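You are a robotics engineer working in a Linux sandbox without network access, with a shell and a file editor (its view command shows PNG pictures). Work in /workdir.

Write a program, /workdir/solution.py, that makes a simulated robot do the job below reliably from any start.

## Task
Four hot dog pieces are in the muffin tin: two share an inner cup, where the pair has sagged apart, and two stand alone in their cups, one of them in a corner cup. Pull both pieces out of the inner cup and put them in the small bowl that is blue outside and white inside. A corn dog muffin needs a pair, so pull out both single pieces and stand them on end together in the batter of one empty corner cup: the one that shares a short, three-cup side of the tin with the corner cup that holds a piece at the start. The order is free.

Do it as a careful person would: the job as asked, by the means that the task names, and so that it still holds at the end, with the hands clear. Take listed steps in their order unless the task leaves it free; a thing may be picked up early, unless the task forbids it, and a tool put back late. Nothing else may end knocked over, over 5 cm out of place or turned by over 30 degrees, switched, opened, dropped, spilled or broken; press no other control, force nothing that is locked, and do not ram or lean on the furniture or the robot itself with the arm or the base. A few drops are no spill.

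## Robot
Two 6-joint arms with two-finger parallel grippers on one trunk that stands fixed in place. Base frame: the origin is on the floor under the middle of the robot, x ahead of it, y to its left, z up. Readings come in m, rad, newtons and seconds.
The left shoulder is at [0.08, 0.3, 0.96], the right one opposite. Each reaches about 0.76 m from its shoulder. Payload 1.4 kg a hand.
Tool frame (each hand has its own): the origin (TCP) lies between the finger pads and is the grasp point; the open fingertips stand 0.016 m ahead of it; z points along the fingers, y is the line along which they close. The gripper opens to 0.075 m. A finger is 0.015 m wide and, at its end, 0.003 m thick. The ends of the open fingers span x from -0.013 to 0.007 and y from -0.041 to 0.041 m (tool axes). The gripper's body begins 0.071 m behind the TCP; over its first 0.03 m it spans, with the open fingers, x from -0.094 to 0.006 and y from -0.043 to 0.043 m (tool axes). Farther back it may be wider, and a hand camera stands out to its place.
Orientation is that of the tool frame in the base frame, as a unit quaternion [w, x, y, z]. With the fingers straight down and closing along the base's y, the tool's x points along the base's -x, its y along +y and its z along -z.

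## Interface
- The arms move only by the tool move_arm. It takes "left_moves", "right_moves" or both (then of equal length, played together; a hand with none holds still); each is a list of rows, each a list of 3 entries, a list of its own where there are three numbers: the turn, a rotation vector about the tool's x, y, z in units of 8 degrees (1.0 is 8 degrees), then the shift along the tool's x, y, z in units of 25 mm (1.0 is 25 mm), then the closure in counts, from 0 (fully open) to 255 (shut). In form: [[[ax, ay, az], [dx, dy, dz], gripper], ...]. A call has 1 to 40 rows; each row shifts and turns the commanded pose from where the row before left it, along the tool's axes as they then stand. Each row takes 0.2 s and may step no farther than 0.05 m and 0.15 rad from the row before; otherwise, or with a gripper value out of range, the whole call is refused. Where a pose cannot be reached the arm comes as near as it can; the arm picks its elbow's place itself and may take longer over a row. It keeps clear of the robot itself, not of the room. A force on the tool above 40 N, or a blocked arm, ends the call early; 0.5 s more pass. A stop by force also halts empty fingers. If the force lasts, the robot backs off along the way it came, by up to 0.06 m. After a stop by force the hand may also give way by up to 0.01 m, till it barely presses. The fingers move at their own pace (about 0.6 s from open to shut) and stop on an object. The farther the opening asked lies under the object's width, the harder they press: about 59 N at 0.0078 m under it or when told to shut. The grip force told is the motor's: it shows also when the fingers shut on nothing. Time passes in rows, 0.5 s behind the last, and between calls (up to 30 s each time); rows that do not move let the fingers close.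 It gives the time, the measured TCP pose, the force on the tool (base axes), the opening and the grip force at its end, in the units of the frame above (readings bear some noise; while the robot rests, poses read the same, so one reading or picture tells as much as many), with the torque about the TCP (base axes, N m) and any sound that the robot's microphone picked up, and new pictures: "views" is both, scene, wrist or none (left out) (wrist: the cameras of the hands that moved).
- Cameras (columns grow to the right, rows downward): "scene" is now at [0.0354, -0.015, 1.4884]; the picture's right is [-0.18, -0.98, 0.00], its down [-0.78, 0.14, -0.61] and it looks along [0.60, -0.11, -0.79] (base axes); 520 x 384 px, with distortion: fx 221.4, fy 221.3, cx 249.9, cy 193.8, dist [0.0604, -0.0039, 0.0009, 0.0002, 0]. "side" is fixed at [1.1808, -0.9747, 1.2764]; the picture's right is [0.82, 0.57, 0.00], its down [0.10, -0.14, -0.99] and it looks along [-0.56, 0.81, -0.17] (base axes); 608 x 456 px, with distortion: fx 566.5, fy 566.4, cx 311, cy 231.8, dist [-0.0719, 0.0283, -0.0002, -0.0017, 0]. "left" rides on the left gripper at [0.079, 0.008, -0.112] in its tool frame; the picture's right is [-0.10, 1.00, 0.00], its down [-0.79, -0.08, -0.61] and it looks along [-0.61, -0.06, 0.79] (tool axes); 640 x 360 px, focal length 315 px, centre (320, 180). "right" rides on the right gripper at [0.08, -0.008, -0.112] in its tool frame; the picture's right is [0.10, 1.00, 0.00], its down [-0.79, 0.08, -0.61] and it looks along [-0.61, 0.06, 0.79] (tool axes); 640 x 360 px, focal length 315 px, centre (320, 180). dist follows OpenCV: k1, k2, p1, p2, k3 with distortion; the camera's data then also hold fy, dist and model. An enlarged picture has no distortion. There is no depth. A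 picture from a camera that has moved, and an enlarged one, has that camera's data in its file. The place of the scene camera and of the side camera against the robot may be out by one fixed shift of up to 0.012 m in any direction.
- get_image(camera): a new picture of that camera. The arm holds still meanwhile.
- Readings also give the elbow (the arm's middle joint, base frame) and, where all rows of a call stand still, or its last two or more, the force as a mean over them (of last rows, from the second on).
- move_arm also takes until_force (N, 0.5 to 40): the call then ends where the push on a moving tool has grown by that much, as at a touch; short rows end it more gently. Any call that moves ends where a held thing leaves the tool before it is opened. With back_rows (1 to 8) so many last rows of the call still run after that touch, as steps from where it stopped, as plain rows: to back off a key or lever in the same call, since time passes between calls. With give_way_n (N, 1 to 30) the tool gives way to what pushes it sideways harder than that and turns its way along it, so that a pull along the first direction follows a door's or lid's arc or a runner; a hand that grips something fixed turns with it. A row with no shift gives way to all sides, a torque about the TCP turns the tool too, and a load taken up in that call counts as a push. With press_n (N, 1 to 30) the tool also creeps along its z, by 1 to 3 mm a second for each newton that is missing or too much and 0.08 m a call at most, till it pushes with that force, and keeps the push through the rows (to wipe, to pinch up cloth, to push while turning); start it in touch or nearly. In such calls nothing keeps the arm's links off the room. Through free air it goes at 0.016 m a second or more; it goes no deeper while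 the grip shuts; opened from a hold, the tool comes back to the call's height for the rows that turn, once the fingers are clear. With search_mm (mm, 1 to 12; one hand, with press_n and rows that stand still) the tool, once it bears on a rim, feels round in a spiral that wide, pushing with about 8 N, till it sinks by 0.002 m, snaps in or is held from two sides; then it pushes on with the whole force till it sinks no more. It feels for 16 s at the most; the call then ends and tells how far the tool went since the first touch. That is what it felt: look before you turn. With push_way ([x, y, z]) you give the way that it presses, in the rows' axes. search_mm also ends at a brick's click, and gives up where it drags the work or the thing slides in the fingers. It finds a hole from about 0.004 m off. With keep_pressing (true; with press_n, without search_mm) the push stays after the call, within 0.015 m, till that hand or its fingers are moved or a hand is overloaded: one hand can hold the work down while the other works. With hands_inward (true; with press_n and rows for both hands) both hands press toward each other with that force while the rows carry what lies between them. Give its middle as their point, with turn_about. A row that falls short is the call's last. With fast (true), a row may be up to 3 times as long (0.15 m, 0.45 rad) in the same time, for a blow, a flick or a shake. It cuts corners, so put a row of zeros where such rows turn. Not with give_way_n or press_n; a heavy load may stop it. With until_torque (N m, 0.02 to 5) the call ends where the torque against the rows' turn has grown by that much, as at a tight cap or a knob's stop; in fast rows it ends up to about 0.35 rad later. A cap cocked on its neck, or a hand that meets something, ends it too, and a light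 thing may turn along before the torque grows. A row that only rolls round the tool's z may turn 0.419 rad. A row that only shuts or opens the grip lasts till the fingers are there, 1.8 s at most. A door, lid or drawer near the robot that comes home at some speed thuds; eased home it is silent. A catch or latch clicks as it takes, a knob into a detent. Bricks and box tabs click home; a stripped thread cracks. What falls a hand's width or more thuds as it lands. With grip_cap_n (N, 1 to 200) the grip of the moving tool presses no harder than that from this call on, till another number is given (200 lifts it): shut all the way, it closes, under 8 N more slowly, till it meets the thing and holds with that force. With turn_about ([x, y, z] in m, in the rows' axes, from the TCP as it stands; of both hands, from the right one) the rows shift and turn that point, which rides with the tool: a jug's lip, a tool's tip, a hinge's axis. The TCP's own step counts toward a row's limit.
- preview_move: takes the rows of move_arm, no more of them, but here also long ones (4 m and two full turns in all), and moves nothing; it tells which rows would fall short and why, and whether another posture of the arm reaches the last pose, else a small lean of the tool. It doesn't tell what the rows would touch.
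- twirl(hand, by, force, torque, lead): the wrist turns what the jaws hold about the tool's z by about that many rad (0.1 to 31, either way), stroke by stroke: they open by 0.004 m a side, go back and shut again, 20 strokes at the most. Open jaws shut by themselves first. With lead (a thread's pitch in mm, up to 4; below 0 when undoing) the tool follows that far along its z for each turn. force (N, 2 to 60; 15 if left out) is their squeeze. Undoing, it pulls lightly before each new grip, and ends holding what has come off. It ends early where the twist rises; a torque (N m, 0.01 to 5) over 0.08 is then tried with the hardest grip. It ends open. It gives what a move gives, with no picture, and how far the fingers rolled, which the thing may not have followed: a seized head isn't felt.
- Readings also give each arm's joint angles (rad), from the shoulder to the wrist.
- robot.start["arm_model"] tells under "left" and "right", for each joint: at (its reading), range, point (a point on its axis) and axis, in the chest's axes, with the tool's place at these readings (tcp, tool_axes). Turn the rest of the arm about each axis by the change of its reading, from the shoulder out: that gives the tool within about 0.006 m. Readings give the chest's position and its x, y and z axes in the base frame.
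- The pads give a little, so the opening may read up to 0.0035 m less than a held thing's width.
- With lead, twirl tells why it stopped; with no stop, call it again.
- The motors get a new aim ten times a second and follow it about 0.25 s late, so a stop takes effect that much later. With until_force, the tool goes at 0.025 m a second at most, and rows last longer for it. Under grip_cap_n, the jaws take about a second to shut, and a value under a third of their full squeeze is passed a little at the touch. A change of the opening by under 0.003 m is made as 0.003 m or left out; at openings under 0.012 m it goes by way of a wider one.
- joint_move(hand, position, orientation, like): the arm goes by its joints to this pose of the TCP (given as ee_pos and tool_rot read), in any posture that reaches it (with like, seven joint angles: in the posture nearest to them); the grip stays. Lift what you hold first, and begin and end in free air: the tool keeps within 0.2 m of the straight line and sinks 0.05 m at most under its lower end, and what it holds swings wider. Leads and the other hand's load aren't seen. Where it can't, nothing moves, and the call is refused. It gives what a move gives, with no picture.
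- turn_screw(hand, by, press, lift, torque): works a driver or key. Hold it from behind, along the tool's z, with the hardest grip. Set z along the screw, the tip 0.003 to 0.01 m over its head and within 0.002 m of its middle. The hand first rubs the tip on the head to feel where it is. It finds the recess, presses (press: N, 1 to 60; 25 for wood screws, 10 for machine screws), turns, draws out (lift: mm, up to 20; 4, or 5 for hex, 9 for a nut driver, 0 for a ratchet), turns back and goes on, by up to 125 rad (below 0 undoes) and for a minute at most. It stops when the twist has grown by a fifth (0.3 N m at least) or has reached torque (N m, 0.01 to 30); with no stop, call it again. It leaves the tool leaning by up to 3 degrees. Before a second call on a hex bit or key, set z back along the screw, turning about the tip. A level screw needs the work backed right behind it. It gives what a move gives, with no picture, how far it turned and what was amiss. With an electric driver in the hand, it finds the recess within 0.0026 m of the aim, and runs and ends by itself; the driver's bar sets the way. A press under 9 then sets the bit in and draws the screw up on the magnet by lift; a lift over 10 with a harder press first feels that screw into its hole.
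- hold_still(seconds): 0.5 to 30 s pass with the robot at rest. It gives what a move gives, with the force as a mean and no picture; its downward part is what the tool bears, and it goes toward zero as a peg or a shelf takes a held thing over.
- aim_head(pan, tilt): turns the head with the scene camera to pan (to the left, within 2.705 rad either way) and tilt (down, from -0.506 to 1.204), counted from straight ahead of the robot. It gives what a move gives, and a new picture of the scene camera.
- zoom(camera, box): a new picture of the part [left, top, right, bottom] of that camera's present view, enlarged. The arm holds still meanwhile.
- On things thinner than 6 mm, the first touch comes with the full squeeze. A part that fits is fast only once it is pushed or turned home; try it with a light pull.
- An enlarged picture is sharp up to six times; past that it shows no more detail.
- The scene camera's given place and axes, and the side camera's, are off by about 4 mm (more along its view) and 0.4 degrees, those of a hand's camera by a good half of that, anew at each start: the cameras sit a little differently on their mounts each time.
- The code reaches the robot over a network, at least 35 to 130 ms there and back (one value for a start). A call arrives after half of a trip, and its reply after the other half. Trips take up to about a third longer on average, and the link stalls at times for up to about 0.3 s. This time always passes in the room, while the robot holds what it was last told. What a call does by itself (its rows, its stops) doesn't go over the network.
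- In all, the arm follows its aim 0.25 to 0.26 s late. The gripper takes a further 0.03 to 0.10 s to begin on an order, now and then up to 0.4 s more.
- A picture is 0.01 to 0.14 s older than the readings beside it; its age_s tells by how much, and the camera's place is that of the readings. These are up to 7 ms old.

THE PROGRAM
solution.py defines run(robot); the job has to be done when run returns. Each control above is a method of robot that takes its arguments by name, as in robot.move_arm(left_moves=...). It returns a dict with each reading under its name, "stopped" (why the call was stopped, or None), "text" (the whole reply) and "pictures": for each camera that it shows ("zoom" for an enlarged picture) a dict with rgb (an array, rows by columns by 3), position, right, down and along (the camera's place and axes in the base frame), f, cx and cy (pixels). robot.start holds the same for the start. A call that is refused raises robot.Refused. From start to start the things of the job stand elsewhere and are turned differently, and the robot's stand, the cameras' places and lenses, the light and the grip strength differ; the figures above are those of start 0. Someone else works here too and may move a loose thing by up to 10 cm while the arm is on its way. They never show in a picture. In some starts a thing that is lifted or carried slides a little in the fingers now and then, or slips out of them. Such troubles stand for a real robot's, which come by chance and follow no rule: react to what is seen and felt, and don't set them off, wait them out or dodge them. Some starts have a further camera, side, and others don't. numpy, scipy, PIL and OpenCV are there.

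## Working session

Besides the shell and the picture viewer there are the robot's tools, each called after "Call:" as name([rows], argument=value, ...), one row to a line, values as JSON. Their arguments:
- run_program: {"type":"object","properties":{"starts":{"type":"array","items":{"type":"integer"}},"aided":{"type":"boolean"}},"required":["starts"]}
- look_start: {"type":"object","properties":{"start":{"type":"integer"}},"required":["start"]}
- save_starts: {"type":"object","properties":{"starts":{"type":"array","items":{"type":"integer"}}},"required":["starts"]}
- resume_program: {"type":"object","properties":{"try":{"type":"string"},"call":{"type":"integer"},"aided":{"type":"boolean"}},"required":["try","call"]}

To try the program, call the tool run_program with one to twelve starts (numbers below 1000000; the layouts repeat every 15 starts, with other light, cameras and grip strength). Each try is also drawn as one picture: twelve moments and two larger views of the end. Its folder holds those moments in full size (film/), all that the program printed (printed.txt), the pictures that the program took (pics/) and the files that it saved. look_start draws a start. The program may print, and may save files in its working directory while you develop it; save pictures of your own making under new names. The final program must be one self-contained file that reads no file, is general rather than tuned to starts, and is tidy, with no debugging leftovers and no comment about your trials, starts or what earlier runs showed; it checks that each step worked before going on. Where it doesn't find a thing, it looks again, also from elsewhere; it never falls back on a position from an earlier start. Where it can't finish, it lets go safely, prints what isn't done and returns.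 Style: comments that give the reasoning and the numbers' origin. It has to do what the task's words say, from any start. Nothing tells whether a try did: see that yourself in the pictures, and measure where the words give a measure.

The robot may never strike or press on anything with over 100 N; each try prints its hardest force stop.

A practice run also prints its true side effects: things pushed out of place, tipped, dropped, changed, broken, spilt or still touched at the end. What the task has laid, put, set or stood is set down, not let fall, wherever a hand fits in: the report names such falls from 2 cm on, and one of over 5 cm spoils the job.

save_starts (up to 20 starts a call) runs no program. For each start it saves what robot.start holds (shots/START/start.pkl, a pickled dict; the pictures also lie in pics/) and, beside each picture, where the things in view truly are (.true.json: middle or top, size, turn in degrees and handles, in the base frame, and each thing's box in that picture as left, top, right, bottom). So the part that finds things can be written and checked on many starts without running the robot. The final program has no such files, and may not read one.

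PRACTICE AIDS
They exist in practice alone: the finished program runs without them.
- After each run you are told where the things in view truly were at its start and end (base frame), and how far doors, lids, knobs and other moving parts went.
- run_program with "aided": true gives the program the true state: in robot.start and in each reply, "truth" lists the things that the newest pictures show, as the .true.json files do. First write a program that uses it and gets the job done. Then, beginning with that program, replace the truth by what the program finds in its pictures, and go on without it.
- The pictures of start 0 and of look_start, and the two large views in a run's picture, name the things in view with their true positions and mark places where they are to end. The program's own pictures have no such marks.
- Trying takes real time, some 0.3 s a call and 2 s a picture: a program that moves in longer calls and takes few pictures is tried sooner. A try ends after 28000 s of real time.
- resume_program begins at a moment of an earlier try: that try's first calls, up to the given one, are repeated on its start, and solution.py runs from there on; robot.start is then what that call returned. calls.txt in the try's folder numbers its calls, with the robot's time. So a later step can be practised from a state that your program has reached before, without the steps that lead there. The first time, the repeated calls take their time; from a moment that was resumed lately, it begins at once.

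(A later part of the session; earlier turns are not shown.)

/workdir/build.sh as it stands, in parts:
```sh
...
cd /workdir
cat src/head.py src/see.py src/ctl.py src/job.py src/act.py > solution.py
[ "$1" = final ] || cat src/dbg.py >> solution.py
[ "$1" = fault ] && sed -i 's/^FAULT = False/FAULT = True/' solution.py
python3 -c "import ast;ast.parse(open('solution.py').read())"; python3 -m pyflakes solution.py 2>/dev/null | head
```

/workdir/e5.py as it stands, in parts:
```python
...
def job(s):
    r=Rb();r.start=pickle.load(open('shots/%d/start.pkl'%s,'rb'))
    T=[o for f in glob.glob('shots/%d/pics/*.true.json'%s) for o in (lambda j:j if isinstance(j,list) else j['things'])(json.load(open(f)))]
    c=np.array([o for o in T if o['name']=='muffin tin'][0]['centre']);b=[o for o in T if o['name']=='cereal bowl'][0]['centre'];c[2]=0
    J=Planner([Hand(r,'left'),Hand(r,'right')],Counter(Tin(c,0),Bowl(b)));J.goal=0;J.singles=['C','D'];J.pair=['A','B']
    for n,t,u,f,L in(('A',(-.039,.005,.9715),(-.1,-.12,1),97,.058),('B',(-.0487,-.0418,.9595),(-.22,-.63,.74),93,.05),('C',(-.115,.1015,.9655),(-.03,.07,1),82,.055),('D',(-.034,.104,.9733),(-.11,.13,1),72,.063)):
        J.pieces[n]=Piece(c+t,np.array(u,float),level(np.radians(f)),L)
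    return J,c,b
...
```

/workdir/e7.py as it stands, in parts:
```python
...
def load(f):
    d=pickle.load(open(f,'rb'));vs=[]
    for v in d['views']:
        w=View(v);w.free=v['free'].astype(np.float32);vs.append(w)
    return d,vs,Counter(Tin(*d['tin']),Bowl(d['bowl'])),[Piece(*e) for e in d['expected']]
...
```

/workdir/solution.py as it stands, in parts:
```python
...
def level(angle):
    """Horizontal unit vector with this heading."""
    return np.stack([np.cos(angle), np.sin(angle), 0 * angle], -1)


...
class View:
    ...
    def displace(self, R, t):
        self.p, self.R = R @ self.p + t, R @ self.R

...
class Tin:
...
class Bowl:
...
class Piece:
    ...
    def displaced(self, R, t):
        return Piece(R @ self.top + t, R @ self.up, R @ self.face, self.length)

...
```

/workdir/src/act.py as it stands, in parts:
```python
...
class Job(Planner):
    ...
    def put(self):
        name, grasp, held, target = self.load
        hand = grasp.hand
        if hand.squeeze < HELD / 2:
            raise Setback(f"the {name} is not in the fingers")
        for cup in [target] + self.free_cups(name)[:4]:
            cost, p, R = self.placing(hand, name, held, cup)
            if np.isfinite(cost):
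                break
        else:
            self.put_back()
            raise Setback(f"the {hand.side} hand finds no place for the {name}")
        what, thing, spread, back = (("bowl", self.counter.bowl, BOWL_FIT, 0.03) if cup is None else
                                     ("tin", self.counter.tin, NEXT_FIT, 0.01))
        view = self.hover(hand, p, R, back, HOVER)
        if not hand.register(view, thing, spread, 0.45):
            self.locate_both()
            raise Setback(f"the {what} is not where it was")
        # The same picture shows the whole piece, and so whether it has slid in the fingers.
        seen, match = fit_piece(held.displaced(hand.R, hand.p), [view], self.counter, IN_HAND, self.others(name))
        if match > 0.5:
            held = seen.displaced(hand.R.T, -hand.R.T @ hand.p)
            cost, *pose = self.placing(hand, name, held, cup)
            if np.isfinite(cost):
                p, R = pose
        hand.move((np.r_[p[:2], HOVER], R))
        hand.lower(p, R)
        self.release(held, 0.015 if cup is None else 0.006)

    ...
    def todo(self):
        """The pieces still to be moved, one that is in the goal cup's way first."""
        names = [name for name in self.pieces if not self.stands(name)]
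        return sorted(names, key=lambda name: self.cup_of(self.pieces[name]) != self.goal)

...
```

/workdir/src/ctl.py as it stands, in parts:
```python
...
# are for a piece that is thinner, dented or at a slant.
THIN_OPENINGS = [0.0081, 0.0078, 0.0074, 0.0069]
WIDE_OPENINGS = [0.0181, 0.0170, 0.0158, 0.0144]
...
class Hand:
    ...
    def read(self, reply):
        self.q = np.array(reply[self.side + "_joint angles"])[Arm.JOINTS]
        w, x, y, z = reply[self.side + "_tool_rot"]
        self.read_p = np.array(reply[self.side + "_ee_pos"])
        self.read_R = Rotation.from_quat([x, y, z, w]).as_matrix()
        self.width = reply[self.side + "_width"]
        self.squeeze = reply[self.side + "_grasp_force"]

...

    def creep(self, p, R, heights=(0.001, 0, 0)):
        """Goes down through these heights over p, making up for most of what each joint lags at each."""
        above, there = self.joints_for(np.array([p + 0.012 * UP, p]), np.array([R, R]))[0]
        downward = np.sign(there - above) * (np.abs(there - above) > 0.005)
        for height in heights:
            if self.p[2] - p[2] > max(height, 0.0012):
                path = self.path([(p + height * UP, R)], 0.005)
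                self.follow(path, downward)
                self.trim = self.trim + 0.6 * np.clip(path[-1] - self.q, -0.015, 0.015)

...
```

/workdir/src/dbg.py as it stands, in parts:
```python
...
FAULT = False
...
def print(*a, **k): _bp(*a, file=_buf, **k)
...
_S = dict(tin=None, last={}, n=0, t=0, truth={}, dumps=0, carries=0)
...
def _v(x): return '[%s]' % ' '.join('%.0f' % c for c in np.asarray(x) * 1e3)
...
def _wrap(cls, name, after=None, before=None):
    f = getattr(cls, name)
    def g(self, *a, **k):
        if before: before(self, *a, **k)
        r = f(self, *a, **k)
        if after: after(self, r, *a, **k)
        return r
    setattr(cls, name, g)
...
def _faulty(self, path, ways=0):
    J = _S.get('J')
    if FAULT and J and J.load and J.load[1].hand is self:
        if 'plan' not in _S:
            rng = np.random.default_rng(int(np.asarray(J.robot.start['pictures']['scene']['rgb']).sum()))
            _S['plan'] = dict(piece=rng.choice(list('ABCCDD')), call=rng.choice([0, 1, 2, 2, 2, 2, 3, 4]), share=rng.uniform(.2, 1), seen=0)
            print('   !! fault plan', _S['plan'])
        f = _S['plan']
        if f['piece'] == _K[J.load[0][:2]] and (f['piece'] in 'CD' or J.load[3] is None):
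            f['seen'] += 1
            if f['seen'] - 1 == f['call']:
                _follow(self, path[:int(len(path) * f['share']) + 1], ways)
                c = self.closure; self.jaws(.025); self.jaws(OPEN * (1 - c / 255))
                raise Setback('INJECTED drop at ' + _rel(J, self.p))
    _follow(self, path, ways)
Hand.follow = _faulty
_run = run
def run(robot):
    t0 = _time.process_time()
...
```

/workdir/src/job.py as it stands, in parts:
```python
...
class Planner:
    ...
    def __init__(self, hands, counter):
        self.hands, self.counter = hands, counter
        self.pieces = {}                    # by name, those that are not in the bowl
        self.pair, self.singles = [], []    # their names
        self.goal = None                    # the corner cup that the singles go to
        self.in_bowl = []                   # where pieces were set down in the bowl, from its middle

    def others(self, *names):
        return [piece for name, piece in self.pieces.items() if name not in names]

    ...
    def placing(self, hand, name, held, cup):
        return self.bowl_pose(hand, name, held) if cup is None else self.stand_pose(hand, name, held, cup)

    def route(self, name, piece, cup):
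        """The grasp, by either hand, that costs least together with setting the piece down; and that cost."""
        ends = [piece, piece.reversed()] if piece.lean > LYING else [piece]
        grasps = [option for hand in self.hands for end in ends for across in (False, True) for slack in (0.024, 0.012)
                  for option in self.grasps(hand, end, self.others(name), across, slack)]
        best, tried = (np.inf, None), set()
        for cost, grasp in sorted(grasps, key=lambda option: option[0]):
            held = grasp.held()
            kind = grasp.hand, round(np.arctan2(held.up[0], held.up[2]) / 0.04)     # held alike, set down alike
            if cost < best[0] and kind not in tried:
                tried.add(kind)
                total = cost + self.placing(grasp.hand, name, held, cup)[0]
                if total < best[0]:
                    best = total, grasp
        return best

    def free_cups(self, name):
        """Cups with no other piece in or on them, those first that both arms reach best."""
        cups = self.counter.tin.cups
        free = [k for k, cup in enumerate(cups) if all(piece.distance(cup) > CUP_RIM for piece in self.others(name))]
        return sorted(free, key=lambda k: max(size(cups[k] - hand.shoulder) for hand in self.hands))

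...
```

```bash
cd /workdir && grep -vE "^      [ABCD] mid|reg " runs/021_start6/log.txt | sed -n 8,60p | cut -c1-110; for s in 2 4 5 6 7 8 9 11 13 26 28 29; do echo $s $(grep -E "> A" runs/021_start$s/log.txt | tail -1 | cut -c8-) $(grep -E "> B" runs/021_start$s/log.txt | tail -1 | cut -c8-); done
```

```text
  bowl [661 -228] red 0 in 0
PICK #20 left A -> 0 [-41 10 962] 9/35 open 43 
   fit close 0.88 moved [0 1 0] mid[-35 10 941] lean 11>-135 f99 L60
   at#29 [-40 11 962] 9/35 err [-0 1 -1] q4 0.85
     jaws #31 8.1 -> 8.7 F 5.0
   grip w 8.7 F 4.8
      > A [-36 10 975] y 10.0 t 5 [0.945, 1.005]
      > A [-34 10 1029] y 10.0 t 11 [0.999, 1.06]
PUT #34 w 8.7 F 4.6
      > A [-136 -83 1034] y -10.0 t 2 [1.004, 1.063]
   fit hand 0.86 moved [1 -0 1] mid[-136 -83 1032] lean 5>145 f79 L59
      > A [-124 -86 1024] y -4.0 t 4 [0.994, 1.053]
      > A [-129 -83 969] y -3.0 t 5 [0.939, 0.998]
      > A [-126 -85 960] y -3.0 t 4 [0.931, 0.99]
      > A [-125 -86 953] y -3.0 t 4 [0.924, 0.983]
      > A [-126 -86 947] y -3.0 t 4 [0.917, 0.977]
   at#44 [-129 -86 962] -4/26 err [-0 0 3] q4 0.83
 survey 2 #57 t=106 found 4
  bowl [660 -228] red 0 in 0
PICK #57 right A -> None [-127 -87 967] 4/35 open 34 
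   fit close 0.87 moved [0 2 -0] mid[-126 -85 945] lean 5>-15 f90 L60
   at#65 [-127 -86 967] 4/35 err [1 -2 0] q4 0.91
     jaws #67 8.1 -> 8.7 F 4.1
   grip w 8.7 F 4.5
      > A [-126 -85 975] y 4.0 t 4 [0.946, 1.005]
      > A [-123 -84 1034] y 5.0 t 3 [1.005, 1.063]
PUT #70 w 8.7 F 3.8
      > A [14 -283 1031] y -37.0 t 21 [1.001, 1.062]
   fit hand 0.80 moved [1 0 1] mid[16 -288 1030] lean 20>146 f53 L59
      > A [35 -301 1028] y -36.0 t 23 [0.998, 1.059]
      > A [34 -301 982] y -37.0 t 22 [0.952, 1.013]
      > A [33 -301 965] y -36.0 t 22 [0.935, 0.996]
      > A [34 -301 960] y -37.0 t 22 [0.929, 0.99]
      > A [33 -301 949] y -37.0 t 22 [0.919, 0.98]
   at#77 [27 -299 970] -38/60 err [-1 0 0] q4 0.94
      > A [31 -312 923] y 102.0 t 90 [0.914, 0.933]
 survey 3 #90 t=164 found 3
  bowl [660 -228] red 443 in 1
PICK #90 right B -> None [-54 -15 958] 4/58 open 75 
   fit close 0.94 moved [1 0 -1] mid[-43 -25 940] lean 42>-104 f92 L50
   at#97 [-54 -15 961] 4/58 err [-1 -1 -0] q4 0.74
      > B [-48 -21 946] y 169.0 t 23 [0.919, 0.972]
      > B [-50 -16 946] y 166.0 t 23 [0.919, 0.972]
     jaws #101 8.1 -> 8.7 F 4.3
   grip w 8.7 F 4.2
      > B [-50 -15 973] y -177.0 t 22 [0.947, 1.0]
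      > B [-49 -12 1035] y -175.0 t 27 [1.009, 1.062]
PUT #104 w 8.7 F 3.7
      > B [8 -355 1039] y -145.0 t 14 [1.013, 1.065]
   fit hand 0.85 moved [-0 -0 -2] mid[12 -352 1037] lean 7>-140 f127 L51
      > B [15 -314 1034] y -144.0 t 14 [1.008, 1.06]
      > B [18 -315 973] y -145.0 t 14 [0.947, 1.0]
      > B [17 -315 960] y -145.0 t 14 [0.933, 0.986]
2 A [-88 -268 947] y 3.0 t 1 [0.918, 0.976] B [-101 -290 942] y 164.0 t 0 [0.918, 0.967]
4 A [-62 -292 947] y 10.0 t 1 [0.918, 0.976] B [-57 -324 943] y -167.0 t 1 [0.918, 0.967]
5 A [-76 -326 947] y -25.0 t 0 [0.918, 0.976] B [-86 -290 943] y -148.0 t 1 [0.918, 0.967]
6 A [31 -312 923] y 102.0 t 90 [0.914, 0.933] B [25 -313 952] y -141.0 t 0 [0.927, 0.976]
7 A [-46 -355 947] y -17.0 t 0 [0.918, 0.976] B [-46 -324 943] y -168.0 t 1 [0.918, 0.967]
8 A [-74 -314 923] y -42.0 t 90 [0.918, 0.927] B [-88 -313 923] y 136.0 t 90 [0.916, 0.93]
9 A [-104 -310 947] y -26.0 t 0 [0.918, 0.976] B [-108 -292 923] y 70.0 t 90 [0.918, 0.927]
11 A [-80 -357 923] y 1.0 t 89 [0.918, 0.929] B [-54 -349 923] y -150.0 t 90 [0.915, 0.932]
13 A [-122 -342 947] y -38.0 t 2 [0.918, 0.977] B [-142 -333 943] y -139.0 t 2 [0.918, 0.968]
26 A [-81 -368 947] y -19.0 t 0 [0.918, 0.976] B [-62 -364 923] y -179.0 t 90 [0.918, 0.927]
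28 A [-123 -338 947] y -29.0 t 0 [0.918, 0.976] B [-126 -358 943] y -148.0 t 1 [0.918, 0.967]
29 A [-11 -293 923] y 62.0 t 90 [0.918, 0.927] B [-5 -288 943] y 146.0 t 19 [0.917, 0.969]
```

```bash
cd /workdir && python3 - <<'E'
import re
def sub(f,a,b):
    s=open(f).read(); assert s.count(a)==1,(f,a,s.count(a)); open(f,'w').write(s.replace(a,b))
sub('src/ctl.py','THIN_OPENINGS = [0.0081, 0.0078, 0.0074, 0.0069]','THIN_OPENINGS = [0.0081, 0.0078, 0.0074, 0.0069, 0.0064]')
sub('src/ctl.py','''0.001, 0, 0))
            if self.p[2] - p[2] > -0.0025:''','''0.001, 0, 0))
            if self.p[2] - p[2] > 0.003:    # a sticking joint that breaks free can lift the hand again
                self.creep(p, R)
            if self.p[2] - p[2] > -0.0025:''')
sub('src/job.py','''from its middle

    def others''','''from its middle
        self.fell_short = []                # hand and cup of routes that proved out of reach on the way

    def others''')
sub('src/job.py','''                total = cost + self.placing(grasp.hand, name, held, cup)[0]
''','''                total = cost + self.placing(grasp.hand, name, held, cup)[0]
                total += 5 * self.fell_short.count((grasp.hand, cup))
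''')
sub('src/act.py','''        for cup in [target] + self.free_cups(name)[:4]:
            cost, p, R = self.placing(hand, name, held, cup)
            if np.isfinite(cost):
                break
''','''        # The pose as corrected on the way can put a target at the limit of the reach beyond it.
        for cup in [target] + self.free_cups(name)[:4]:
            cost, p, R = self.placing(hand, name, held, cup)
            if np.isfinite(cost):
                break
            self.fell_short.append((hand, cup))
''')
sub('src/dbg.py','if FAULT and J and','if FAULT == "drop" and J and')
sub('src/dbg.py','''_run = run
''','''def _stale(J, when):
    if FAULT != 'move': return
    if 'mv' not in _S:
        rng = np.random.default_rng(int(np.asarray(J.robot.start['pictures']['scene']['rgb']).sum()))
        _S['rng'] = rng; _S['mv'] = dict(bowl=rng.integers(1, 3), pick=rng.integers(1, 5), put=rng.integers(1, 3))
    _S['mv'][when] -= 1
    if _S['mv'][when]: return
    rng = _S['rng']; d = rng.choice([.02, .03, .045, .06, .085, .1]) * level(rng.choice([0, 1, 2, 3]) * np.pi / 2 + rng.normal() * .25)
    print('   !! STALE', when, _v(d))
    if when == 'bowl': J.counter.bowl = Bowl(J.counter.bowl.centre + d); return
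    old = J.counter.tin; tin = Tin(old.centre + d, old.yaw + rng.choice([0, .1, -.1])); R = tin.axes @ old.axes.T; t = tin.centre - R @ old.centre
    J.counter.tin = tin
    for n in J.pieces: J.pieces[n] = J.pieces[n].displaced(R, t)
    for v in set(J.views.values()): v.displace(R, t)
_wrap(Job, 'update', lambda s, r: s.todo() and _stale(s, 'pick'))
_wrap(Job, 'put', before=lambda s: _stale(s, 'bowl') if s.load[3] is None else s.load[0] in s.singles and _stale(s, 'put'))
_run = run
''')
s=open('build.sh').read().replace('''[ "$1" = fault ] && sed -i 's/^FAULT = False/FAULT = True/' solution.py''','''[ "$1" = drop -o "$1" = move ] && sed -i "s/^FAULT = False/FAULT = '$1'/" solution.py''');open('build.sh','w').write(s)
E
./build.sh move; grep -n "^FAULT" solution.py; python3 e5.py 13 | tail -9
```

```text
1512:FAULT = 'move'
13 [0.673 0.15 ] [0.538, -0.195]
    A l o43    1/43>0   -3/37 c0.0 l0 4.8s
    A r o34    7/50>None  -33/60 c0.3 l10 2.5s
    B l o75  -11/43>0   -3/35 c0.0 l0 5.2s
    B r o34    7/48>None  -33/50 c0.4 l3 2.4s
    C l o39   -6/35>0   -3/33 c0.0 l0 1.0s
    D l o42  -20/43>0   -3/34 c0.0 l0 1.0s
    press l  -3/35
```

Call:
run_program(starts=[0,1,2,3,4,5,6,8,10,12,13,14], aided=true)

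```text
start 0: the program ran to its end; ended at 502 s after 295 calls; force stops 0; side effects: none; picture: runs/022_start0/film.png
truly, at the start (base frame, m): hot dog piece middle [0.699, 0.159, 0.943], turned 8.0 degrees; cereal bowl middle [0.604, -0.172, 0.944], turned -117.0 degrees; hot dog piece middle [0.689, 0.123, 0.942], turned 174.0 degrees; hot dog piece middle [0.618, 0.249, 0.941], turned 0.0 degrees; near row first muffin cup top [0.609, 0.063, 0.912], turned 0.0 degrees; hot dog piece middle [0.702, 0.251, 0.945], turned -14.0 degrees; muffin tin middle [0.735, 0.15, 0.925], turned 0.0 degrees
truly, at the end (base frame, m): hot dog piece middle [0.599, -0.175, 0.923], turned -6.0 degrees; cereal bowl middle [0.604, -0.172, 0.944], turned -117.0 degrees; hot dog piece middle [0.621, -0.179, 0.923], turned -173.0 degrees; hot dog piece middle [0.603, 0.067, 0.94], turned -7.0 degrees; near row first muffin cup top [0.609, 0.063, 0.912], turned 0.0 degrees; hot dog piece middle [0.601, 0.052, 0.948], turned -14.0 degrees
Setback: the bowl is not where it was
Setback: the tin is not where it was
Setback: the tin is not where it was
END calls 295 t 502.2 cpu 92 C[-132 -83 940] t11 D[-134 -98 948] t2

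start 1: the program ran to its end; ended at 431 s after 260 calls; force stops 0; side effects: none; picture: runs/022_start1/film.png
truly, at the start (base frame, m): hot dog piece middle [0.562, 0.159, 0.943], turned 8.0 degrees; cereal bowl middle [0.518, -0.202, 0.944], turned -136.0 degrees; hot dog piece middle [0.552, 0.123, 0.942], turned 174.0 degrees; hot dog piece middle [0.481, 0.249, 0.941], turned 0.0 degrees; near row first muffin cup top [0.472, 0.063, 0.912], turned 0.0 degrees; hot dog piece middle [0.565, 0.251, 0.945], turned -14.0 degrees; muffin tin middle [0.598, 0.15, 0.925], turned 0.0 degrees
truly, at the end (base frame, m): hot dog piece middle [0.519, -0.221, 0.947], turned -12.0 degrees; cereal bowl middle [0.518, -0.202, 0.944], turned -136.0 degrees; hot dog piece middle [0.508, -0.191, 0.923], turned -4.0 degrees; hot dog piece middle [0.469, 0.069, 0.94], turned 2.0 degrees; near row first muffin cup top [0.472, 0.063, 0.912], turned 0.0 degrees; hot dog piece middle [0.468, 0.056, 0.945], turned 1.0 degrees; muffin tin middle [0.598, 0.15, 0.925], turned 0.0 degrees
Setback: the tin is not where it was
END calls 260 t 430.5 cpu 65 C[-129 -81 940] t1 D[-130 -94 945] t5

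start 2: the program ran to its end; ended at 506 s after 304 calls; force stops 0; side effects: none; picture: runs/022_start2/film.png
truly, at the start (base frame, m): hot dog piece middle [0.684, 0.142, 0.943], turned 8.0 degrees; cereal bowl middle [0.624, -0.147, 0.944], turned -143.0 degrees; hot dog piece middle [0.674, 0.106, 0.942], turned 174.0 degrees; hot dog piece middle [0.603, 0.232, 0.941], turned 0.0 degrees; near row first muffin cup top [0.594, 0.046, 0.912], turned 0.0 degrees; hot dog piece middle [0.687, 0.234, 0.945], turned -14.0 degrees; muffin tin middle [0.72, 0.133, 0.925], turned 0.0 degrees
truly, at the end (base frame, m): hot dog piece middle [0.625, -0.14, 0.922], turned -96.0 degrees; cereal bowl middle [0.624, -0.147, 0.944], turned -143.0 degrees; hot dog piece middle [0.617, -0.161, 0.942], turned 152.0 degrees; hot dog piece middle [0.59, 0.045, 0.94], turned -3.0 degrees; near row first muffin cup top [0.594, 0.046, 0.912], turned 0.0 degrees; hot dog piece middle [0.587, 0.03, 0.95], turned -14.0 degrees
Setback: the tin is not where it was
Setback: the bowl is not where it was
Setback: the tin is not where it was
END calls 304 t 505.5 cpu 77 C[-130 -88 940] t11 D[-133 -103 950] t1

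start 3: the program ran to its end; ended at 412 s after 254 calls; force stops 0; side effects: none; picture: runs/022_start3/film.png
truly, at the start (base frame, m): hot dog piece middle [0.588, 0.059, 0.943], turned 8.0 degrees; cereal bowl middle [0.464, -0.208, 0.944], turned -2.0 degrees; hot dog piece middle [0.578, 0.023, 0.942], turned 174.0 degrees; hot dog piece middle [0.507, 0.149, 0.941], turned 0.0 degrees; near row first muffin cup top [0.498, -0.037, 0.912], turned 0.0 degrees; hot dog piece middle [0.591, 0.151, 0.945], turned -14.0 degrees; muffin tin middle [0.624, 0.05, 0.925], turned 0.0 degrees
truly, at the end (base frame, m): hot dog piece middle [0.475, -0.223, 0.922], turned 3.0 degrees; cereal bowl middle [0.465, -0.224, 0.944], turned 3.0 degrees; hot dog piece middle [0.446, -0.225, 0.923], turned 170.0 degrees; hot dog piece middle [0.498, -0.035, 0.94], turned -7.0 degrees; near row first muffin cup top [0.498, -0.037, 0.912], turned 0.0 degrees; hot dog piece middle [0.5, -0.048, 0.944], turned -7.0 degrees
   !! bowl moved at call 76 [0.309, 0.421, 1.0706] [0.4229, -0.2292, 1.0396]
Setback: the tin is not where it was
Setback: the tin is not where it was
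END calls 254 t 411.8 cpu 71 C[-126 -85 940] t5 D[-124 -98 944] t2

start 4: the program ran to its end; ended at 870 s after 538 calls; force stops 0; side effects: none; picture: runs/022_start4/film.png
truly, at the start (base frame, m): hot dog piece middle [0.583, 0.059, 0.943], turned 8.0 degrees; cereal bowl middle [0.556, -0.256, 0.944], turned 30.0 degrees; hot dog piece middle [0.573, 0.023, 0.942], turned 174.0 degrees; hot dog piece middle [0.502, 0.149, 0.941], turned 0.0 degrees; near row first muffin cup top [0.493, -0.037, 0.912], turned 0.0 degrees; hot dog piece middle [0.586, 0.151, 0.945], turned -14.0 degrees; muffin tin middle [0.619, 0.05, 0.925], turned 0.0 degrees
truly, at the end (base frame, m): hot dog piece middle [0.567, -0.241, 0.923], turned 43.0 degrees; cereal bowl middle [0.556, -0.256, 0.944], turned 30.0 degrees; hot dog piece middle [0.544, -0.271, 0.925], turned 155.0 degrees; hot dog piece middle [0.492, -0.03, 0.941], turned -1.0 degrees; near row first muffin cup top [0.493, -0.037, 0.912], turned 0.0 degrees; hot dog piece middle [0.498, -0.045, 0.944], turned -166.0 degrees
Setback: the fingers met nothing
Setback: the fingers met nothing
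Setback: the fingers met nothing
Setback: the fingers met nothing
Setback: the fingers met nothing
Setback: the tin is not where it was
END calls 538 t 869.8 cpu 161 C[-127 -81 941] t8 D[-121 -96 944] t167

start 5: the program ran to its end; ended at 584 s after 324 calls; force stops 0; side effects: none; picture: runs/022_start5/film.png
truly, at the start (base frame, m): hot dog piece middle [0.634, 0.102, 0.943], turned 8.0 degrees; cereal bowl middle [0.594, -0.211, 0.944], turned -52.0 degrees; hot dog piece middle [0.624, 0.066, 0.942], turned 174.0 degrees; hot dog piece middle [0.553, 0.192, 0.941], turned 0.0 degrees; near row first muffin cup top [0.544, 0.006, 0.912], turned 0.0 degrees; hot dog piece middle [0.637, 0.194, 0.945], turned -14.0 degrees; muffin tin middle [0.67, 0.093, 0.925], turned 0.0 degrees
truly, at the end (base frame, m): hot dog piece middle [0.597, -0.213, 0.923], turned -26.0 degrees; cereal bowl middle [0.594, -0.211, 0.944], turned -52.0 degrees; hot dog piece middle [0.581, -0.202, 0.923], turned -25.0 degrees; hot dog piece middle [0.182, 0.101, 0.051], turned -126.0 degrees; near row first muffin cup top [0.544, 0.006, 0.912], turned 0.0 degrees; hot dog piece middle [0.637, 0.194, 0.945], turned -14.0 degrees
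Setback: the single piece from the corner is not to be seen
Setback: the single piece from the corner is not to be seen
Setback: the single piece from the corner is not to be seen
Setback: the single piece from the corner is not to be seen
Setback: the single piece from the corner is not to be seen
Not done: the other single piece does not stand in the corner cup
END calls 324 t 584.1 cpu 103 C[-488 8 51] t90 D[-33 101 945] t10

start 6: the program ran to its end; ended at 466 s after 275 calls; force stops 0; side effects: none; picture: runs/022_start6/film.png
truly, at the start (base frame, m): hot dog piece middle [0.589, 0.109, 0.943], turned 8.0 degrees; cereal bowl middle [0.655, -0.218, 0.944], turned 15.0 degrees; hot dog piece middle [0.579, 0.073, 0.942], turned 174.0 degrees; hot dog piece middle [0.508, 0.199, 0.941], turned 0.0 degrees; near row first muffin cup top [0.499, 0.013, 0.912], turned 0.0 degrees; hot dog piece middle [0.592, 0.201, 0.945], turned -14.0 degrees; muffin tin middle [0.625, 0.1, 0.925], turned 0.0 degrees
truly, at the end (base frame, m): hot dog piece middle [0.663, -0.213, 0.923], turned 41.0 degrees; cereal bowl middle [0.655, -0.218, 0.944], turned 15.0 degrees; hot dog piece middle [0.623, -0.214, 0.933], turned -89.0 degrees; hot dog piece middle [0.5, 0.015, 0.943], turned -3.0 degrees; near row first muffin cup top [0.499, 0.013, 0.912], turned 0.0 degrees; hot dog piece middle [0.498, 0.004, 0.947], turned -7.0 degrees
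Setback: the fingers met nothing
END calls 275 t 466.0 cpu 81 C[-125 -85 943] t5 D[-127 -96 947] t6

start 8: the program ran to its end; ended at 546 s after 342 calls; force stops 0; side effects: none; picture: runs/022_start8/film.png
truly, at the start (base frame, m): hot dog piece middle [0.634, 0.09, 0.943], turned 8.0 degrees; cereal bowl middle [0.591, -0.232, 0.944], turned 3.0 degrees; hot dog piece middle [0.624, 0.054, 0.942], turned 174.0 degrees; hot dog piece middle [0.553, 0.18, 0.941], turned 0.0 degrees; near row first muffin cup top [0.544, -0.006, 0.912], turned 0.0 degrees; hot dog piece middle [0.637, 0.182, 0.945], turned -14.0 degrees; muffin tin middle [0.67, 0.081, 0.925], turned 0.0 degrees
truly, at the end (base frame, m): hot dog piece middle [0.594, -0.23, 0.922], turned 55.0 degrees; cereal bowl middle [0.591, -0.232, 0.944], turned 3.0 degrees; hot dog piece middle [0.589, -0.253, 0.942], turned 156.0 degrees; hot dog piece middle [0.539, -0.002, 0.94], turned -3.0 degrees; near row first muffin cup top [0.544, -0.006, 0.912], turned 0.0 degrees; hot dog piece middle [0.541, -0.017, 0.95], turned -12.0 degrees
Setback: the bowl is not where it was
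Setback: the fingers met nothing
Setback: the tin is not where it was
END calls 342 t 545.7 cpu 76 C[-131 -83 940] t10 D[-129 -98 950] t7

start 10: the program ran to its end; ended at 449 s after 248 calls; force stops 0; side effects: dog on the floor; picture: runs/022_start10/film.png
truly, at the start (base frame, m): hot dog piece middle [0.634, -0.047, 0.943], turned 8.0 degrees; cereal bowl middle [0.536, -0.358, 0.944], turned -176.0 degrees; hot dog piece middle [0.624, -0.083, 0.942], turned 174.0 degrees; hot dog piece middle [0.553, 0.043, 0.941], turned 0.0 degrees; near row first muffin cup top [0.544, -0.143, 0.912], turned 0.0 degrees; hot dog piece middle [0.637, 0.045, 0.945], turned -14.0 degrees; muffin tin middle [0.67, -0.056, 0.925], turned 0.0 degrees
truly, at the end (base frame, m): hot dog piece middle [0.59, -0.42, 0.923], turned -27.0 degrees; cereal bowl middle [0.584, -0.42, 0.944], turned -175.0 degrees; hot dog piece middle [0.561, -0.405, 0.929], turned 74.0 degrees; hot dog piece middle [0.23, -0.139, 0.005], turned 169.0 degrees; near row first muffin cup top [0.544, -0.143, 0.912], turned 0.0 degrees; hot dog piece middle [0.637, 0.045, 0.945], turned -14.0 degrees
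Setback: the single piece from the corner is not to be seen
Setback: the single piece from the corner is not to be seen
Setback: the single piece from the corner is not to be seen
Setback: the single piece from the corner is not to be seen
Setback: the single piece from the corner is not to be seen
Not done: the other single piece does not stand in the corner cup
END calls 248 t 448.6 cpu 84 C[-440 -83 5] t90 D[-33 101 945] t10

start 12: the program ran to its end; ended at 332 s after 202 calls; force stops 0; side effects: none; picture: runs/022_start12/film.png
truly, at the start (base frame, m): hot dog piece middle [0.634, -0.088, 0.943], turned 8.0 degrees; cereal bowl middle [0.627, -0.399, 0.944], turned 121.0 degrees; hot dog piece middle [0.624, -0.124, 0.942], turned 174.0 degrees; hot dog piece middle [0.553, 0.002, 0.941], turned 0.0 degrees; near row first muffin cup top [0.544, -0.184, 0.912], turned 0.0 degrees; hot dog piece middle [0.637, 0.004, 0.945], turned -14.0 degrees; muffin tin middle [0.67, -0.097, 0.925], turned 0.0 degrees
truly, at the end (base frame, m): hot dog piece middle [0.617, -0.414, 0.947], turned -34.0 degrees; cereal bowl middle [0.627, -0.399, 0.944], turned 121.0 degrees; hot dog piece middle [0.638, -0.4, 0.923], turned -111.0 degrees; hot dog piece middle [0.54, -0.181, 0.941], turned 0.0 degrees; near row first muffin cup top [0.544, -0.184, 0.912], turned 0.0 degrees; hot dog piece middle [0.54, -0.194, 0.947], turned -2.0 degrees
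Setback: the bowl is not where it was
END calls 202 t 331.5 cpu 44 C[-130 -85 941] t5 D[-130 -98 947] t6

start 13: the program ran to its end; ended at 501 s after 292 calls; force stops 0; side effects: none; picture: runs/022_start13/film.png
truly, at the start (base frame, m): hot dog piece middle [0.637, 0.159, 0.943], turned 8.0 degrees; cereal bowl middle [0.538, -0.195, 0.944], turned 176.0 degrees; hot dog piece middle [0.627, 0.123, 0.942], turned 174.0 degrees; hot dog piece middle [0.556, 0.249, 0.941], turned 0.0 degrees; near row first muffin cup top [0.547, 0.063, 0.912], turned 0.0 degrees; hot dog piece middle [0.64, 0.251, 0.945], turned -14.0 degrees; muffin tin middle [0.673, 0.15, 0.925], turned 0.0 degrees
truly, at the end (base frame, m): hot dog piece middle [0.543, -0.21, 0.947], turned 12.0 degrees; cereal bowl middle [0.538, -0.195, 0.944], turned 176.0 degrees; hot dog piece middle [0.548, -0.186, 0.942], turned -164.0 degrees; hot dog piece middle [0.543, 0.065, 0.94], turned -7.0 degrees; near row first muffin cup top [0.547, 0.063, 0.912], turned 0.0 degrees; hot dog piece middle [0.542, 0.05, 0.946], turned -3.0 degrees
Setback: the bowl is not where it was
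Setback: the tin is not where it was
Setback: the tin is not where it was
END calls 292 t 500.8 cpu 78 C[-130 -85 940] t7 D[-131 -100 946] t2

start 14: the program ran to its end; ended at 424 s after 253 calls; force stops 0; side effects: none; picture: runs/022_start14/film.png
truly, at the start (base frame, m): hot dog piece middle [0.586, 0.109, 0.943], turned 8.0 degrees; cereal bowl middle [0.616, -0.196, 0.944], turned -3.0 degrees; hot dog piece middle [0.576, 0.073, 0.942], turned 174.0 degrees; hot dog piece middle [0.505, 0.199, 0.941], turned 0.0 degrees; near row first muffin cup top [0.496, 0.013, 0.912], turned 0.0 degrees; hot dog piece middle [0.589, 0.201, 0.945], turned -14.0 degrees; muffin tin middle [0.622, 0.1, 0.925], turned 0.0 degrees
truly, at the end (base frame, m): hot dog piece middle [0.618, -0.202, 0.924], turned 1.0 degrees; cereal bowl middle [0.616, -0.196, 0.944], turned -3.0 degrees; hot dog piece middle [0.622, -0.153, 0.939], turned 170.0 degrees; hot dog piece middle [0.492, 0.018, 0.941], turned -7.0 degrees; near row first muffin cup top [0.496, 0.013, 0.912], turned 0.0 degrees; hot dog piece middle [0.49, 0.003, 0.945], turned -8.0 degrees
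Setback: the bowl is not where it was
Setback: the tin is not where it was
Setback: the tin is not where it was
END calls 253 t 424.4 cpu 78 C[-130 -82 941] t13 D[-132 -97 945] t5
```

```bash
cd /workdir && for s in 5 10; do echo "=== $s"; grep -E "!!|Setback" runs/022_start$s/log.txt | cut -c1-130 | head -12;  grep -A22 "STALE put" runs/022_start$s/log.txt | cut -c1-130; done; grep -B8 -A16 "bowl moved" runs/022_start3/log.txt | cut -c1-130
```

```text
=== 5
   !! STALE pick [14 -84 0]
Setback: the tin is not where it was
   !! STALE bowl [-11 -44 0]
Setback: the bowl is not where it was
   !! STALE put [-100 4 0]
   !! call 223 heard thud
   !! call 224 heard thud
Setback: the single piece from the corner is not to be seen
Setback: the single piece from the corner is not to be seen
Setback: the single piece from the corner is not to be seen
Setback: the single piece from the corner is not to be seen
Setback: the single piece from the corner is not to be seen
   !! STALE put [-100 4 0]
PUT #214 w 8.6 F 7.7
      > C [-232 -82 1031] y 8.0 t 9 [1.003, 1.06]
   reg l Tin True q0.57 d[8 2 -3] r[-2.6  0.9 -5. ] shift [-3 -4 -8]
   fit hand 0.85 moved [-1 -0 -1] mid[-138 -92 1028] lean 2>-84 f102 L56
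      > C [-213 -79 1024] y 3.0 t 10 [0.996, 1.053]
      > C [-214 -77 968] y 3.0 t 10 [0.939, 0.996]
      > C [-214 -76 956] y 3.0 t 10 [0.927, 0.984]
      > C [-212 -77 950] y 3.0 t 10 [0.922, 0.979]
      > C [-213 -77 943] y 3.0 t 10 [0.915, 0.972]
   at#222 [-122 -89 962] 7/34 err [0 -1 1] q4 1.28
      > C [-410 -36 128] y 22.0 t 68 [0.108, 0.148]
   !! call 223 heard thud
      > C [-488 8 51] y -126.0 t 90 [0.046, 0.055]
   !! call 224 heard thud
 survey 7 #237 t=392 found 1
 survey 8 #244 t=407 found 0
Setback: the single piece from the corner is not to be seen
 survey 9 #253 t=429 found 1
 survey 10 #260 t=446 found 0
Setback: the single piece from the corner is not to be seen
 survey 11 #269 t=463 found 1
 survey 12 #276 t=478 found 0
=== 10
   !! bowl moved at call 21 [0.3128, 0.4082, 1.0698] [0.5809, -0.0513, 1.0234]
   !! STALE bowl [-39 -92 0]
Setback: the bowl is not where it was
   !! STALE pick [-5 30 0]
   !! STALE put [-58 -17 0]
   !! call 129 heard thud
   !! call 130 heard thud
Setback: the single piece from the corner is not to be seen
Setback: the single piece from the corner is not to be seen
Setback: the single piece from the corner is not to be seen
Setback: the single piece from the corner is not to be seen
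Setback: the single piece from the corner is not to be seen
   !! STALE put [-58 -17 0]
PUT #119 w 8.7 F 4.5
      > C [-205 -77 1032] y -9.0 t 9 [1.004, 1.061]
   reg r Tin True q0.68 d[-17 0 -4] r[-0.7  0.3  5.4] shift [18 1 -2]
   fit hand 0.80 moved [-1 0 -2] mid[-128 -67 1029] lean 1>-55 f76 L56
      > C [-210 -78 1029] y -4.0 t 9 [1.0, 1.057]
      > C [-211 -78 972] y -4.0 t 9 [0.943, 1.0]
      > C [-210 -77 958] y -4.0 t 9 [0.929, 0.986]
      > C [-210 -77 951] y -4.0 t 9 [0.922, 0.979]
      > C [-210 -77 944] y -4.0 t 9 [0.915, 0.972]
   at#128 [-135 -64 962] -9/37 err [-1 0 0] q4 1.70
      > C [-412 -107 91] y -26.0 t 74 [0.073, 0.109]
   !! call 129 heard thud
      > C [-440 -83 5] y 169.0 t 90 [0.0, 0.009]
   !! call 130 heard thud
 survey 4 #143 t=225 found 1
 survey 5 #151 t=241 found 0
Setback: the single piece from the corner is not to be seen
 survey 6 #160 t=261 found 1
 survey 7 #168 t=277 found 0
Setback: the single piece from the corner is not to be seen
 survey 8 #176 t=296 found 1
 survey 9 #184 t=313 found 0
   at#66 [-130 -0 964] 8/40 err [0 -1 -1] q4 0.83
     jaws #68 8.1 -> 7.3 F 31.2
     jaws #72 7.8 -> 8.0 F 4.6
   grip w 8.0 F 5.6
      > A [-129 0 975] y 8.0 t 4 [0.945, 1.004]
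      > A [-126 2 1041] y 9.0 t 4 [1.011, 1.07]
PUT #75 w 8.0 F 5.1
      > A [-202 -277 1031] y -3.0 t 16 [1.0, 1.061]
   !! bowl moved at call 76 [0.309, 0.421, 1.0706] [0.4229, -0.2292, 1.0396]
      > cer [465 -224 944] y 3.0 t 0 [0.91, 0.978]
   reg r Bowl True q0.67 d[2 -9 -5] r[-0.2  0.7 -0.1] shift [-3 8 11]
   fit hand 0.74 moved [1 0 0] mid[-201 -263 1028] lean 16>177 f87 L59
      > A [-164 -288 1028] y -4.0 t 11 [0.997, 1.058]
      > A [-163 -289 977] y -3.0 t 10 [0.947, 1.007]
      > A [-163 -289 967] y -3.0 t 10 [0.937, 0.998]
      > A [-163 -289 958] y -3.0 t 11 [0.928, 0.989]
      > A [-162 -289 955] y -3.0 t 11 [0.925, 0.986]
   at#83 [-171 -274 970] -4/55 err [0 -1 1] q4 2.18
      > A [-158 -271 922] y -27.0 t 90 [0.918, 0.927]
 survey 3 #96 t=150 found 3
  bowl [470 -234] red 399 in 1
      B mid[-43 -27 941] lean 40>-104 f92 L50 e3 dt-5
      C mid[-115 98 939] lean 7>150 f87 L55 e3 dt2
      D mid[-30 99 943] lean 14>152 f75 L63 e4 dt4
   !! STALE pick [85 -2 -0]
```

```bash
cd /workdir && grep -vE "^  bowl" runs/022_start4/log.txt | grep -n "" | sed -n '60,200p' | grep -vE "^[0-9]+:      [ABCD] mid.* e[0-5] dt-?[0-5]$" | cut -c1-120
```

```text
60:   fit close 0.94 moved [0 0 -0] mid[-43 -26 941] lean 42>-106 f84 L50
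61:   at#107 [-52 -15 962] 2/48 err [-0 -1 0] q4 0.76
62:      > B [-48 -20 946] y 170.0 t 20 [0.919, 0.972]
63:      > B [-51 -14 945] y 169.0 t 27 [0.919, 0.971]
64:     jaws #113 8.1 -> 8.4 F 21.6
65:      > B [-53 -13 944] y 180.0 t 32 [0.918, 0.97]
66:     jaws #120 7.8 -> 7.3 F 28.8
67:     jaws #123 8.1 -> 8.4 F 4.6
68:   grip w 8.4 F 4.7
69:      > B [-54 -13 974] y 179.0 t 33 [0.948, 1.0]
70:      > B [-51 -12 1041] y 178.0 t 40 [1.016, 1.067]
71:PUT #126 w 8.4 F 4.1
72:      > B [-105 -316 1033] y 168.0 t 28 [1.007, 1.059]
73:   reg r Bowl True q0.91 d[-1 -2 1] r[-0.2 -0.6 -0. ] shift [-9 8 -1]
74:   fit hand 0.73 moved [-0 1 -2] mid[-95 -318 1034] lean 12>173 f81 L51
75:      > B [-80 -302 1030] y -148.0 t 32 [1.004, 1.056]
76:      > B [-78 -303 974] y -147.0 t 33 [0.948, 1.0]
77:      > B [-80 -303 959] y -148.0 t 32 [0.933, 0.985]
78:      > B [-79 -303 952] y -147.0 t 32 [0.926, 0.978]
79:      > B [-80 -303 945] y -148.0 t 32 [0.919, 0.971]
80:      > A [-55 -294 923] y 45.0 t 90 [0.914, 0.933]
81:   at#134 [-78 -303 960] 36/50 err [1 -1 1] q4 1.70
82:      > A [-52 -291 923] y 43.0 t 90 [0.917, 0.929]
83:      > B [-75 -321 925] y 155.0 t 85 [0.918, 0.932]
84: survey 4 #147 t=239 found 2
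85:      C mid[-115 98 940] lean 11>158 f90 L55 e3 dt6
86:      D mid[-51 79 937] lean 69>94 f24 L64 e8 dt4
87:PICK #147 left C -> 0 [-122 97 961] -3/43 open 39 
88:   reg l Tin True q0.68 d[0 -1 5] r[-1.8 -0.5  0.2] shift [-8 13 -6]
89:   fit close 0.86 moved [1 1 -0] mid[-114 99 940] lean 11>159 f89 L55
90:   at#155 [-121 98 961] -3/43 err [-0 -1 -1] q4 1.77
91:     jaws #157 8.1 -> 8.8 F 5.4
92:   grip w 8.8 F 5.7
93:      > C [-118 98 968] y -3.0 t 2 [0.941, 0.996]
94:      > C [-118 98 1030] y -3.0 t 2 [1.002, 1.057]
95:PUT #160 w 8.8 F 5.8
96:      > C [-134 -74 1023] y -8.0 t 4 [0.996, 1.051]
97:   reg l Tin True q0.72 d[-1 -3 -0] r[-0.8 -0.3 -0.2] shift [-7 16 -6]
98:   fit hand 0.82 moved [-1 -0 -3] mid[-133 -75 1026] lean 4>139 f81 L56
99:      > C [-123 -81 1026] y -2.0 t 4 [0.998, 1.053]
100:      > C [-127 -78 965] y 0.0 t 5 [0.937, 0.993]
101:      > C [-127 -78 951] y 0.0 t 5 [0.923, 0.979]
102:      > C [-127 -79 947] y 0.0 t 5 [0.919, 0.975]
103:      > C [-127 -79 940] y 0.0 t 4 [0.912, 0.968]
104:   at#173 [-128 -77 961] -0/33 err [0 0 3] q4 0.84
105: survey 5 #186 t=297 found 2
107:      D mid[-53 78 939] lean 69>90 f20 L64 e11 dt4 !! EST OFF
108:PICK #186 left D -> 0 [-55 98 961] 7/23 open 44 across
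109:   reg l Tin True q0.79 d[2 -0 1] r[-1.6 -0.3  0.1] shift [-8 14 -4]
110:   fit close 0.98 moved [-0 0 -0] mid[-53 78 939] lean 69>90 f20 L64
111:   at#194 [-55 98 961] 7/23 err [4 -3 0] q4 0.56
112:     jaws #207 8.1 -> 8.0 F 0.1
113:     jaws #210 7.8 -> 7.7 F 0.0
114:     jaws #213 7.4 -> 7.7 F 0.0
115:     jaws #215 11.6 -> 11.5 F 0.1
116:     jaws #216 6.9 -> 7.3 F 0.0
117:     jaws #218 11.1 -> 11.2 F 0.1
118:     jaws #219 6.4 -> 6.3 F 0.1
119:Setback: the fingers met nothing
120: survey 6 #233 t=372 found 2
122:      D mid[-54 78 939] lean 68>88 f19 L64 e12 dt4 !! EST OFF
123:PICK #233 left D -> 0 [-55 98 961] 15/23 open 44 across
124:   reg l Tin True q0.76 d[4 -0 3] r[-0.9 -0.1 -0.2] shift [-10 15 -5]
125:   fit close 0.99 moved [-0 0 -0] mid[-54 78 939] lean 68>88 f19 L64
126:   at#238 [-56 98 961] 15/23 err [-2 -0 1] q4 0.53
127:     jaws #251 8.1 -> 8.0 F 0.1
128:     jaws #254 7.8 -> 7.7 F 0.1
129:     jaws #257 7.4 -> 7.3 F 0.0
130:     jaws #259 11.6 -> 11.5 F 0.0
131:     jaws #260 6.9 -> 7.0 F 0.1
132:     jaws #262 11.1 -> 10.9 F 0.0
133:     jaws #263 6.4 -> 5.9 F 0.1
134:Setback: the fingers met nothing
135: survey 7 #277 t=445 found 2
137:      D mid[-53 68 934] lean 68>86 f19 L64 e17 dt4 !! EST OFF
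138:PICK #277 left D -> 1 [-57 85 957] 36/43 open 32 across
139:   reg l Tin True q0.70 d[3 -3 4] r[-3.1 -2.7 -0.2] shift [-9 16 -6]
140:   fit close 0.98 moved [-0 0 -0] mid[-53 68 934] lean 68>86 f19 L64
141:   at#286 [-57 85 957] 36/43 err [-1 0 0] q4 1.01
142:     jaws #299 8.1 -> 7.3 F 0.1
143:     jaws #302 7.8 -> 8.8 F 0.0
144:     jaws #305 7.4 -> 7.3 F 0.0
145:     jaws #307 11.6 -> 11.5 F 0.1
146:     jaws #308 6.9 -> 7.0 F 0.1
147:     jaws #310 11.1 -> 10.9 F 0.1
148:     jaws #311 6.4 -> 5.9 F 0.0
149:Setback: the fingers met nothing
150: survey 8 #325 t=519 found 2
151:      C mid[-130 -79 941] lean 12>-17 f88 L55 e2 dt7
152:      D mid[-56 68 934] lean 68>84 f18 L64 e19 dt4 !! EST OFF
153:PICK #325 left D -> 1 [-58 85 958] 36/38 open 44 across
154:   reg l Tin True q0.68 d[4 -2 7] r[-3.  -2.1 -0.3] shift [-11 16 -9]
155:   fit close 0.98 moved [-0 0 0] mid[-56 68 934] lean 68>84 f18 L64
156:   at#333 [-58 85 958] 36/38 err [-0 1 -1] q4 0.85
157:     jaws #346 8.1 -> 7.7 F 0.1
158:     jaws #349 7.8 -> 7.3 F 0.0
159:     jaws #352 7.4 -> 6.6 F 0.1
160:     jaws #354 11.6 -> 11.5 F 0.1
161:     jaws #355 6.9 -> 7.0 F 0.1
162:     jaws #357 11.1 -> 11.2 F 0.0
163:     jaws #358 6.4 -> 6.3 F 0.1
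164:Setback: the fingers met nothing
165: survey 9 #372 t=595 found 2
166:      C mid[-130 -78 942] lean 11>-17 f88 L55 e3 dt6
167:      D mid[-56 68 934] lean 68>83 f17 L64 e19 dt4 !! EST OFF
168:PICK #372 left D -> 0 [-56 87 959] 21/25 open 44 across
169:   reg l Tin True q0.78 d[5 1 1] r[-1.3 -0.3 -0.4] shift [-11 13 -4]
170:   fit close 0.98 moved [-0 0 -0] mid[-56 68 934] lean 68>83 f17 L64
171:   at#382 [-56 87 959] 21/25 err [-1 1 1] q4 0.61
172:      > D [-48 87 933] y -56.0 t 61 [0.912, 0.954]
173:     jaws #390 15.8 -> 17.1 F 11.2
174:   grip w 17.1 F 11.6
175:      > D [-48 89 974] y -61.0 t 64 [0.953, 0.995]
176:      > D [-47 92 1026] y -64.0 t 70 [1.007, 1.045]
177:   !! STALE put [-18 41 0]
178:PUT #393 w 16.8 F 10.9
179:      > D [-122 -77 1035] y -89.0 t 107 [1.019, 1.051]
180:    low Tin call 395 q0.36 d[-4 7 5] r[3.1 1.5 1.9]
181:    low Tin call 395 q0.36 d[-4 7 5] r[3.1 1.5 1.9]
182:    low Tin call 395 q0.36 d[-4 7 5] r[3.1 1.5 1.9]
183:   reg l Tin False q0.36 d[-4 7 5] r[3.1 1.5 1.9] shift [-11 13 -4]
184:      > D [-282 356 1049] y -61.0 t 74 [1.033, 1.065]
185:Setback: the tin is not where it was
186:PUT #399 w 16.8 F 11.1
187:      > D [-117 -106 1031] y -98.0 t 106 [1.016, 1.047]
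188:   reg l Tin True q0.52 d[-2 3 4] r[-1.2  0.2  0.9] shift [-9 10 -8]
189:   fit hand 0.12 moved [3 0 7] mid[-132 -108 1021] lean 5>-20 f178 L59
190:      > D [-111 -104 1034] y -98.0 t 107 [1.018, 1.051]
191:      > D [-111 -103 987] y -97.0 t 106 [0.971, 1.003]
192:      > D [-111 -102 974] y -97.0 t 106 [0.958, 0.99]
193:      > D [-109 -103 968] y -97.0 t 107 [0.952, 0.984]
194:      > D [-108 -103 962] y -97.0 t 107 [0.946, 0.978]
195:      > D [-109 -102 957] y -98.0 t 107 [0.941, 0.973]
196:      > D [-109 -102 988] y -97.0 t 107 [0.972, 1.004]
197:      > D [-109 -102 975] y -97.0 t 106 [0.959, 0.991]
198:      > D [-109 -102 966] y -97.0 t 107 [0.95, 0.982]
199:      > D [-109 -101 961] y -97.0 t 107 [0.945, 0.978]
200:   at#412 [-133 -105 970] -0/70 err [-0 -0 -1] q4 1.69
```

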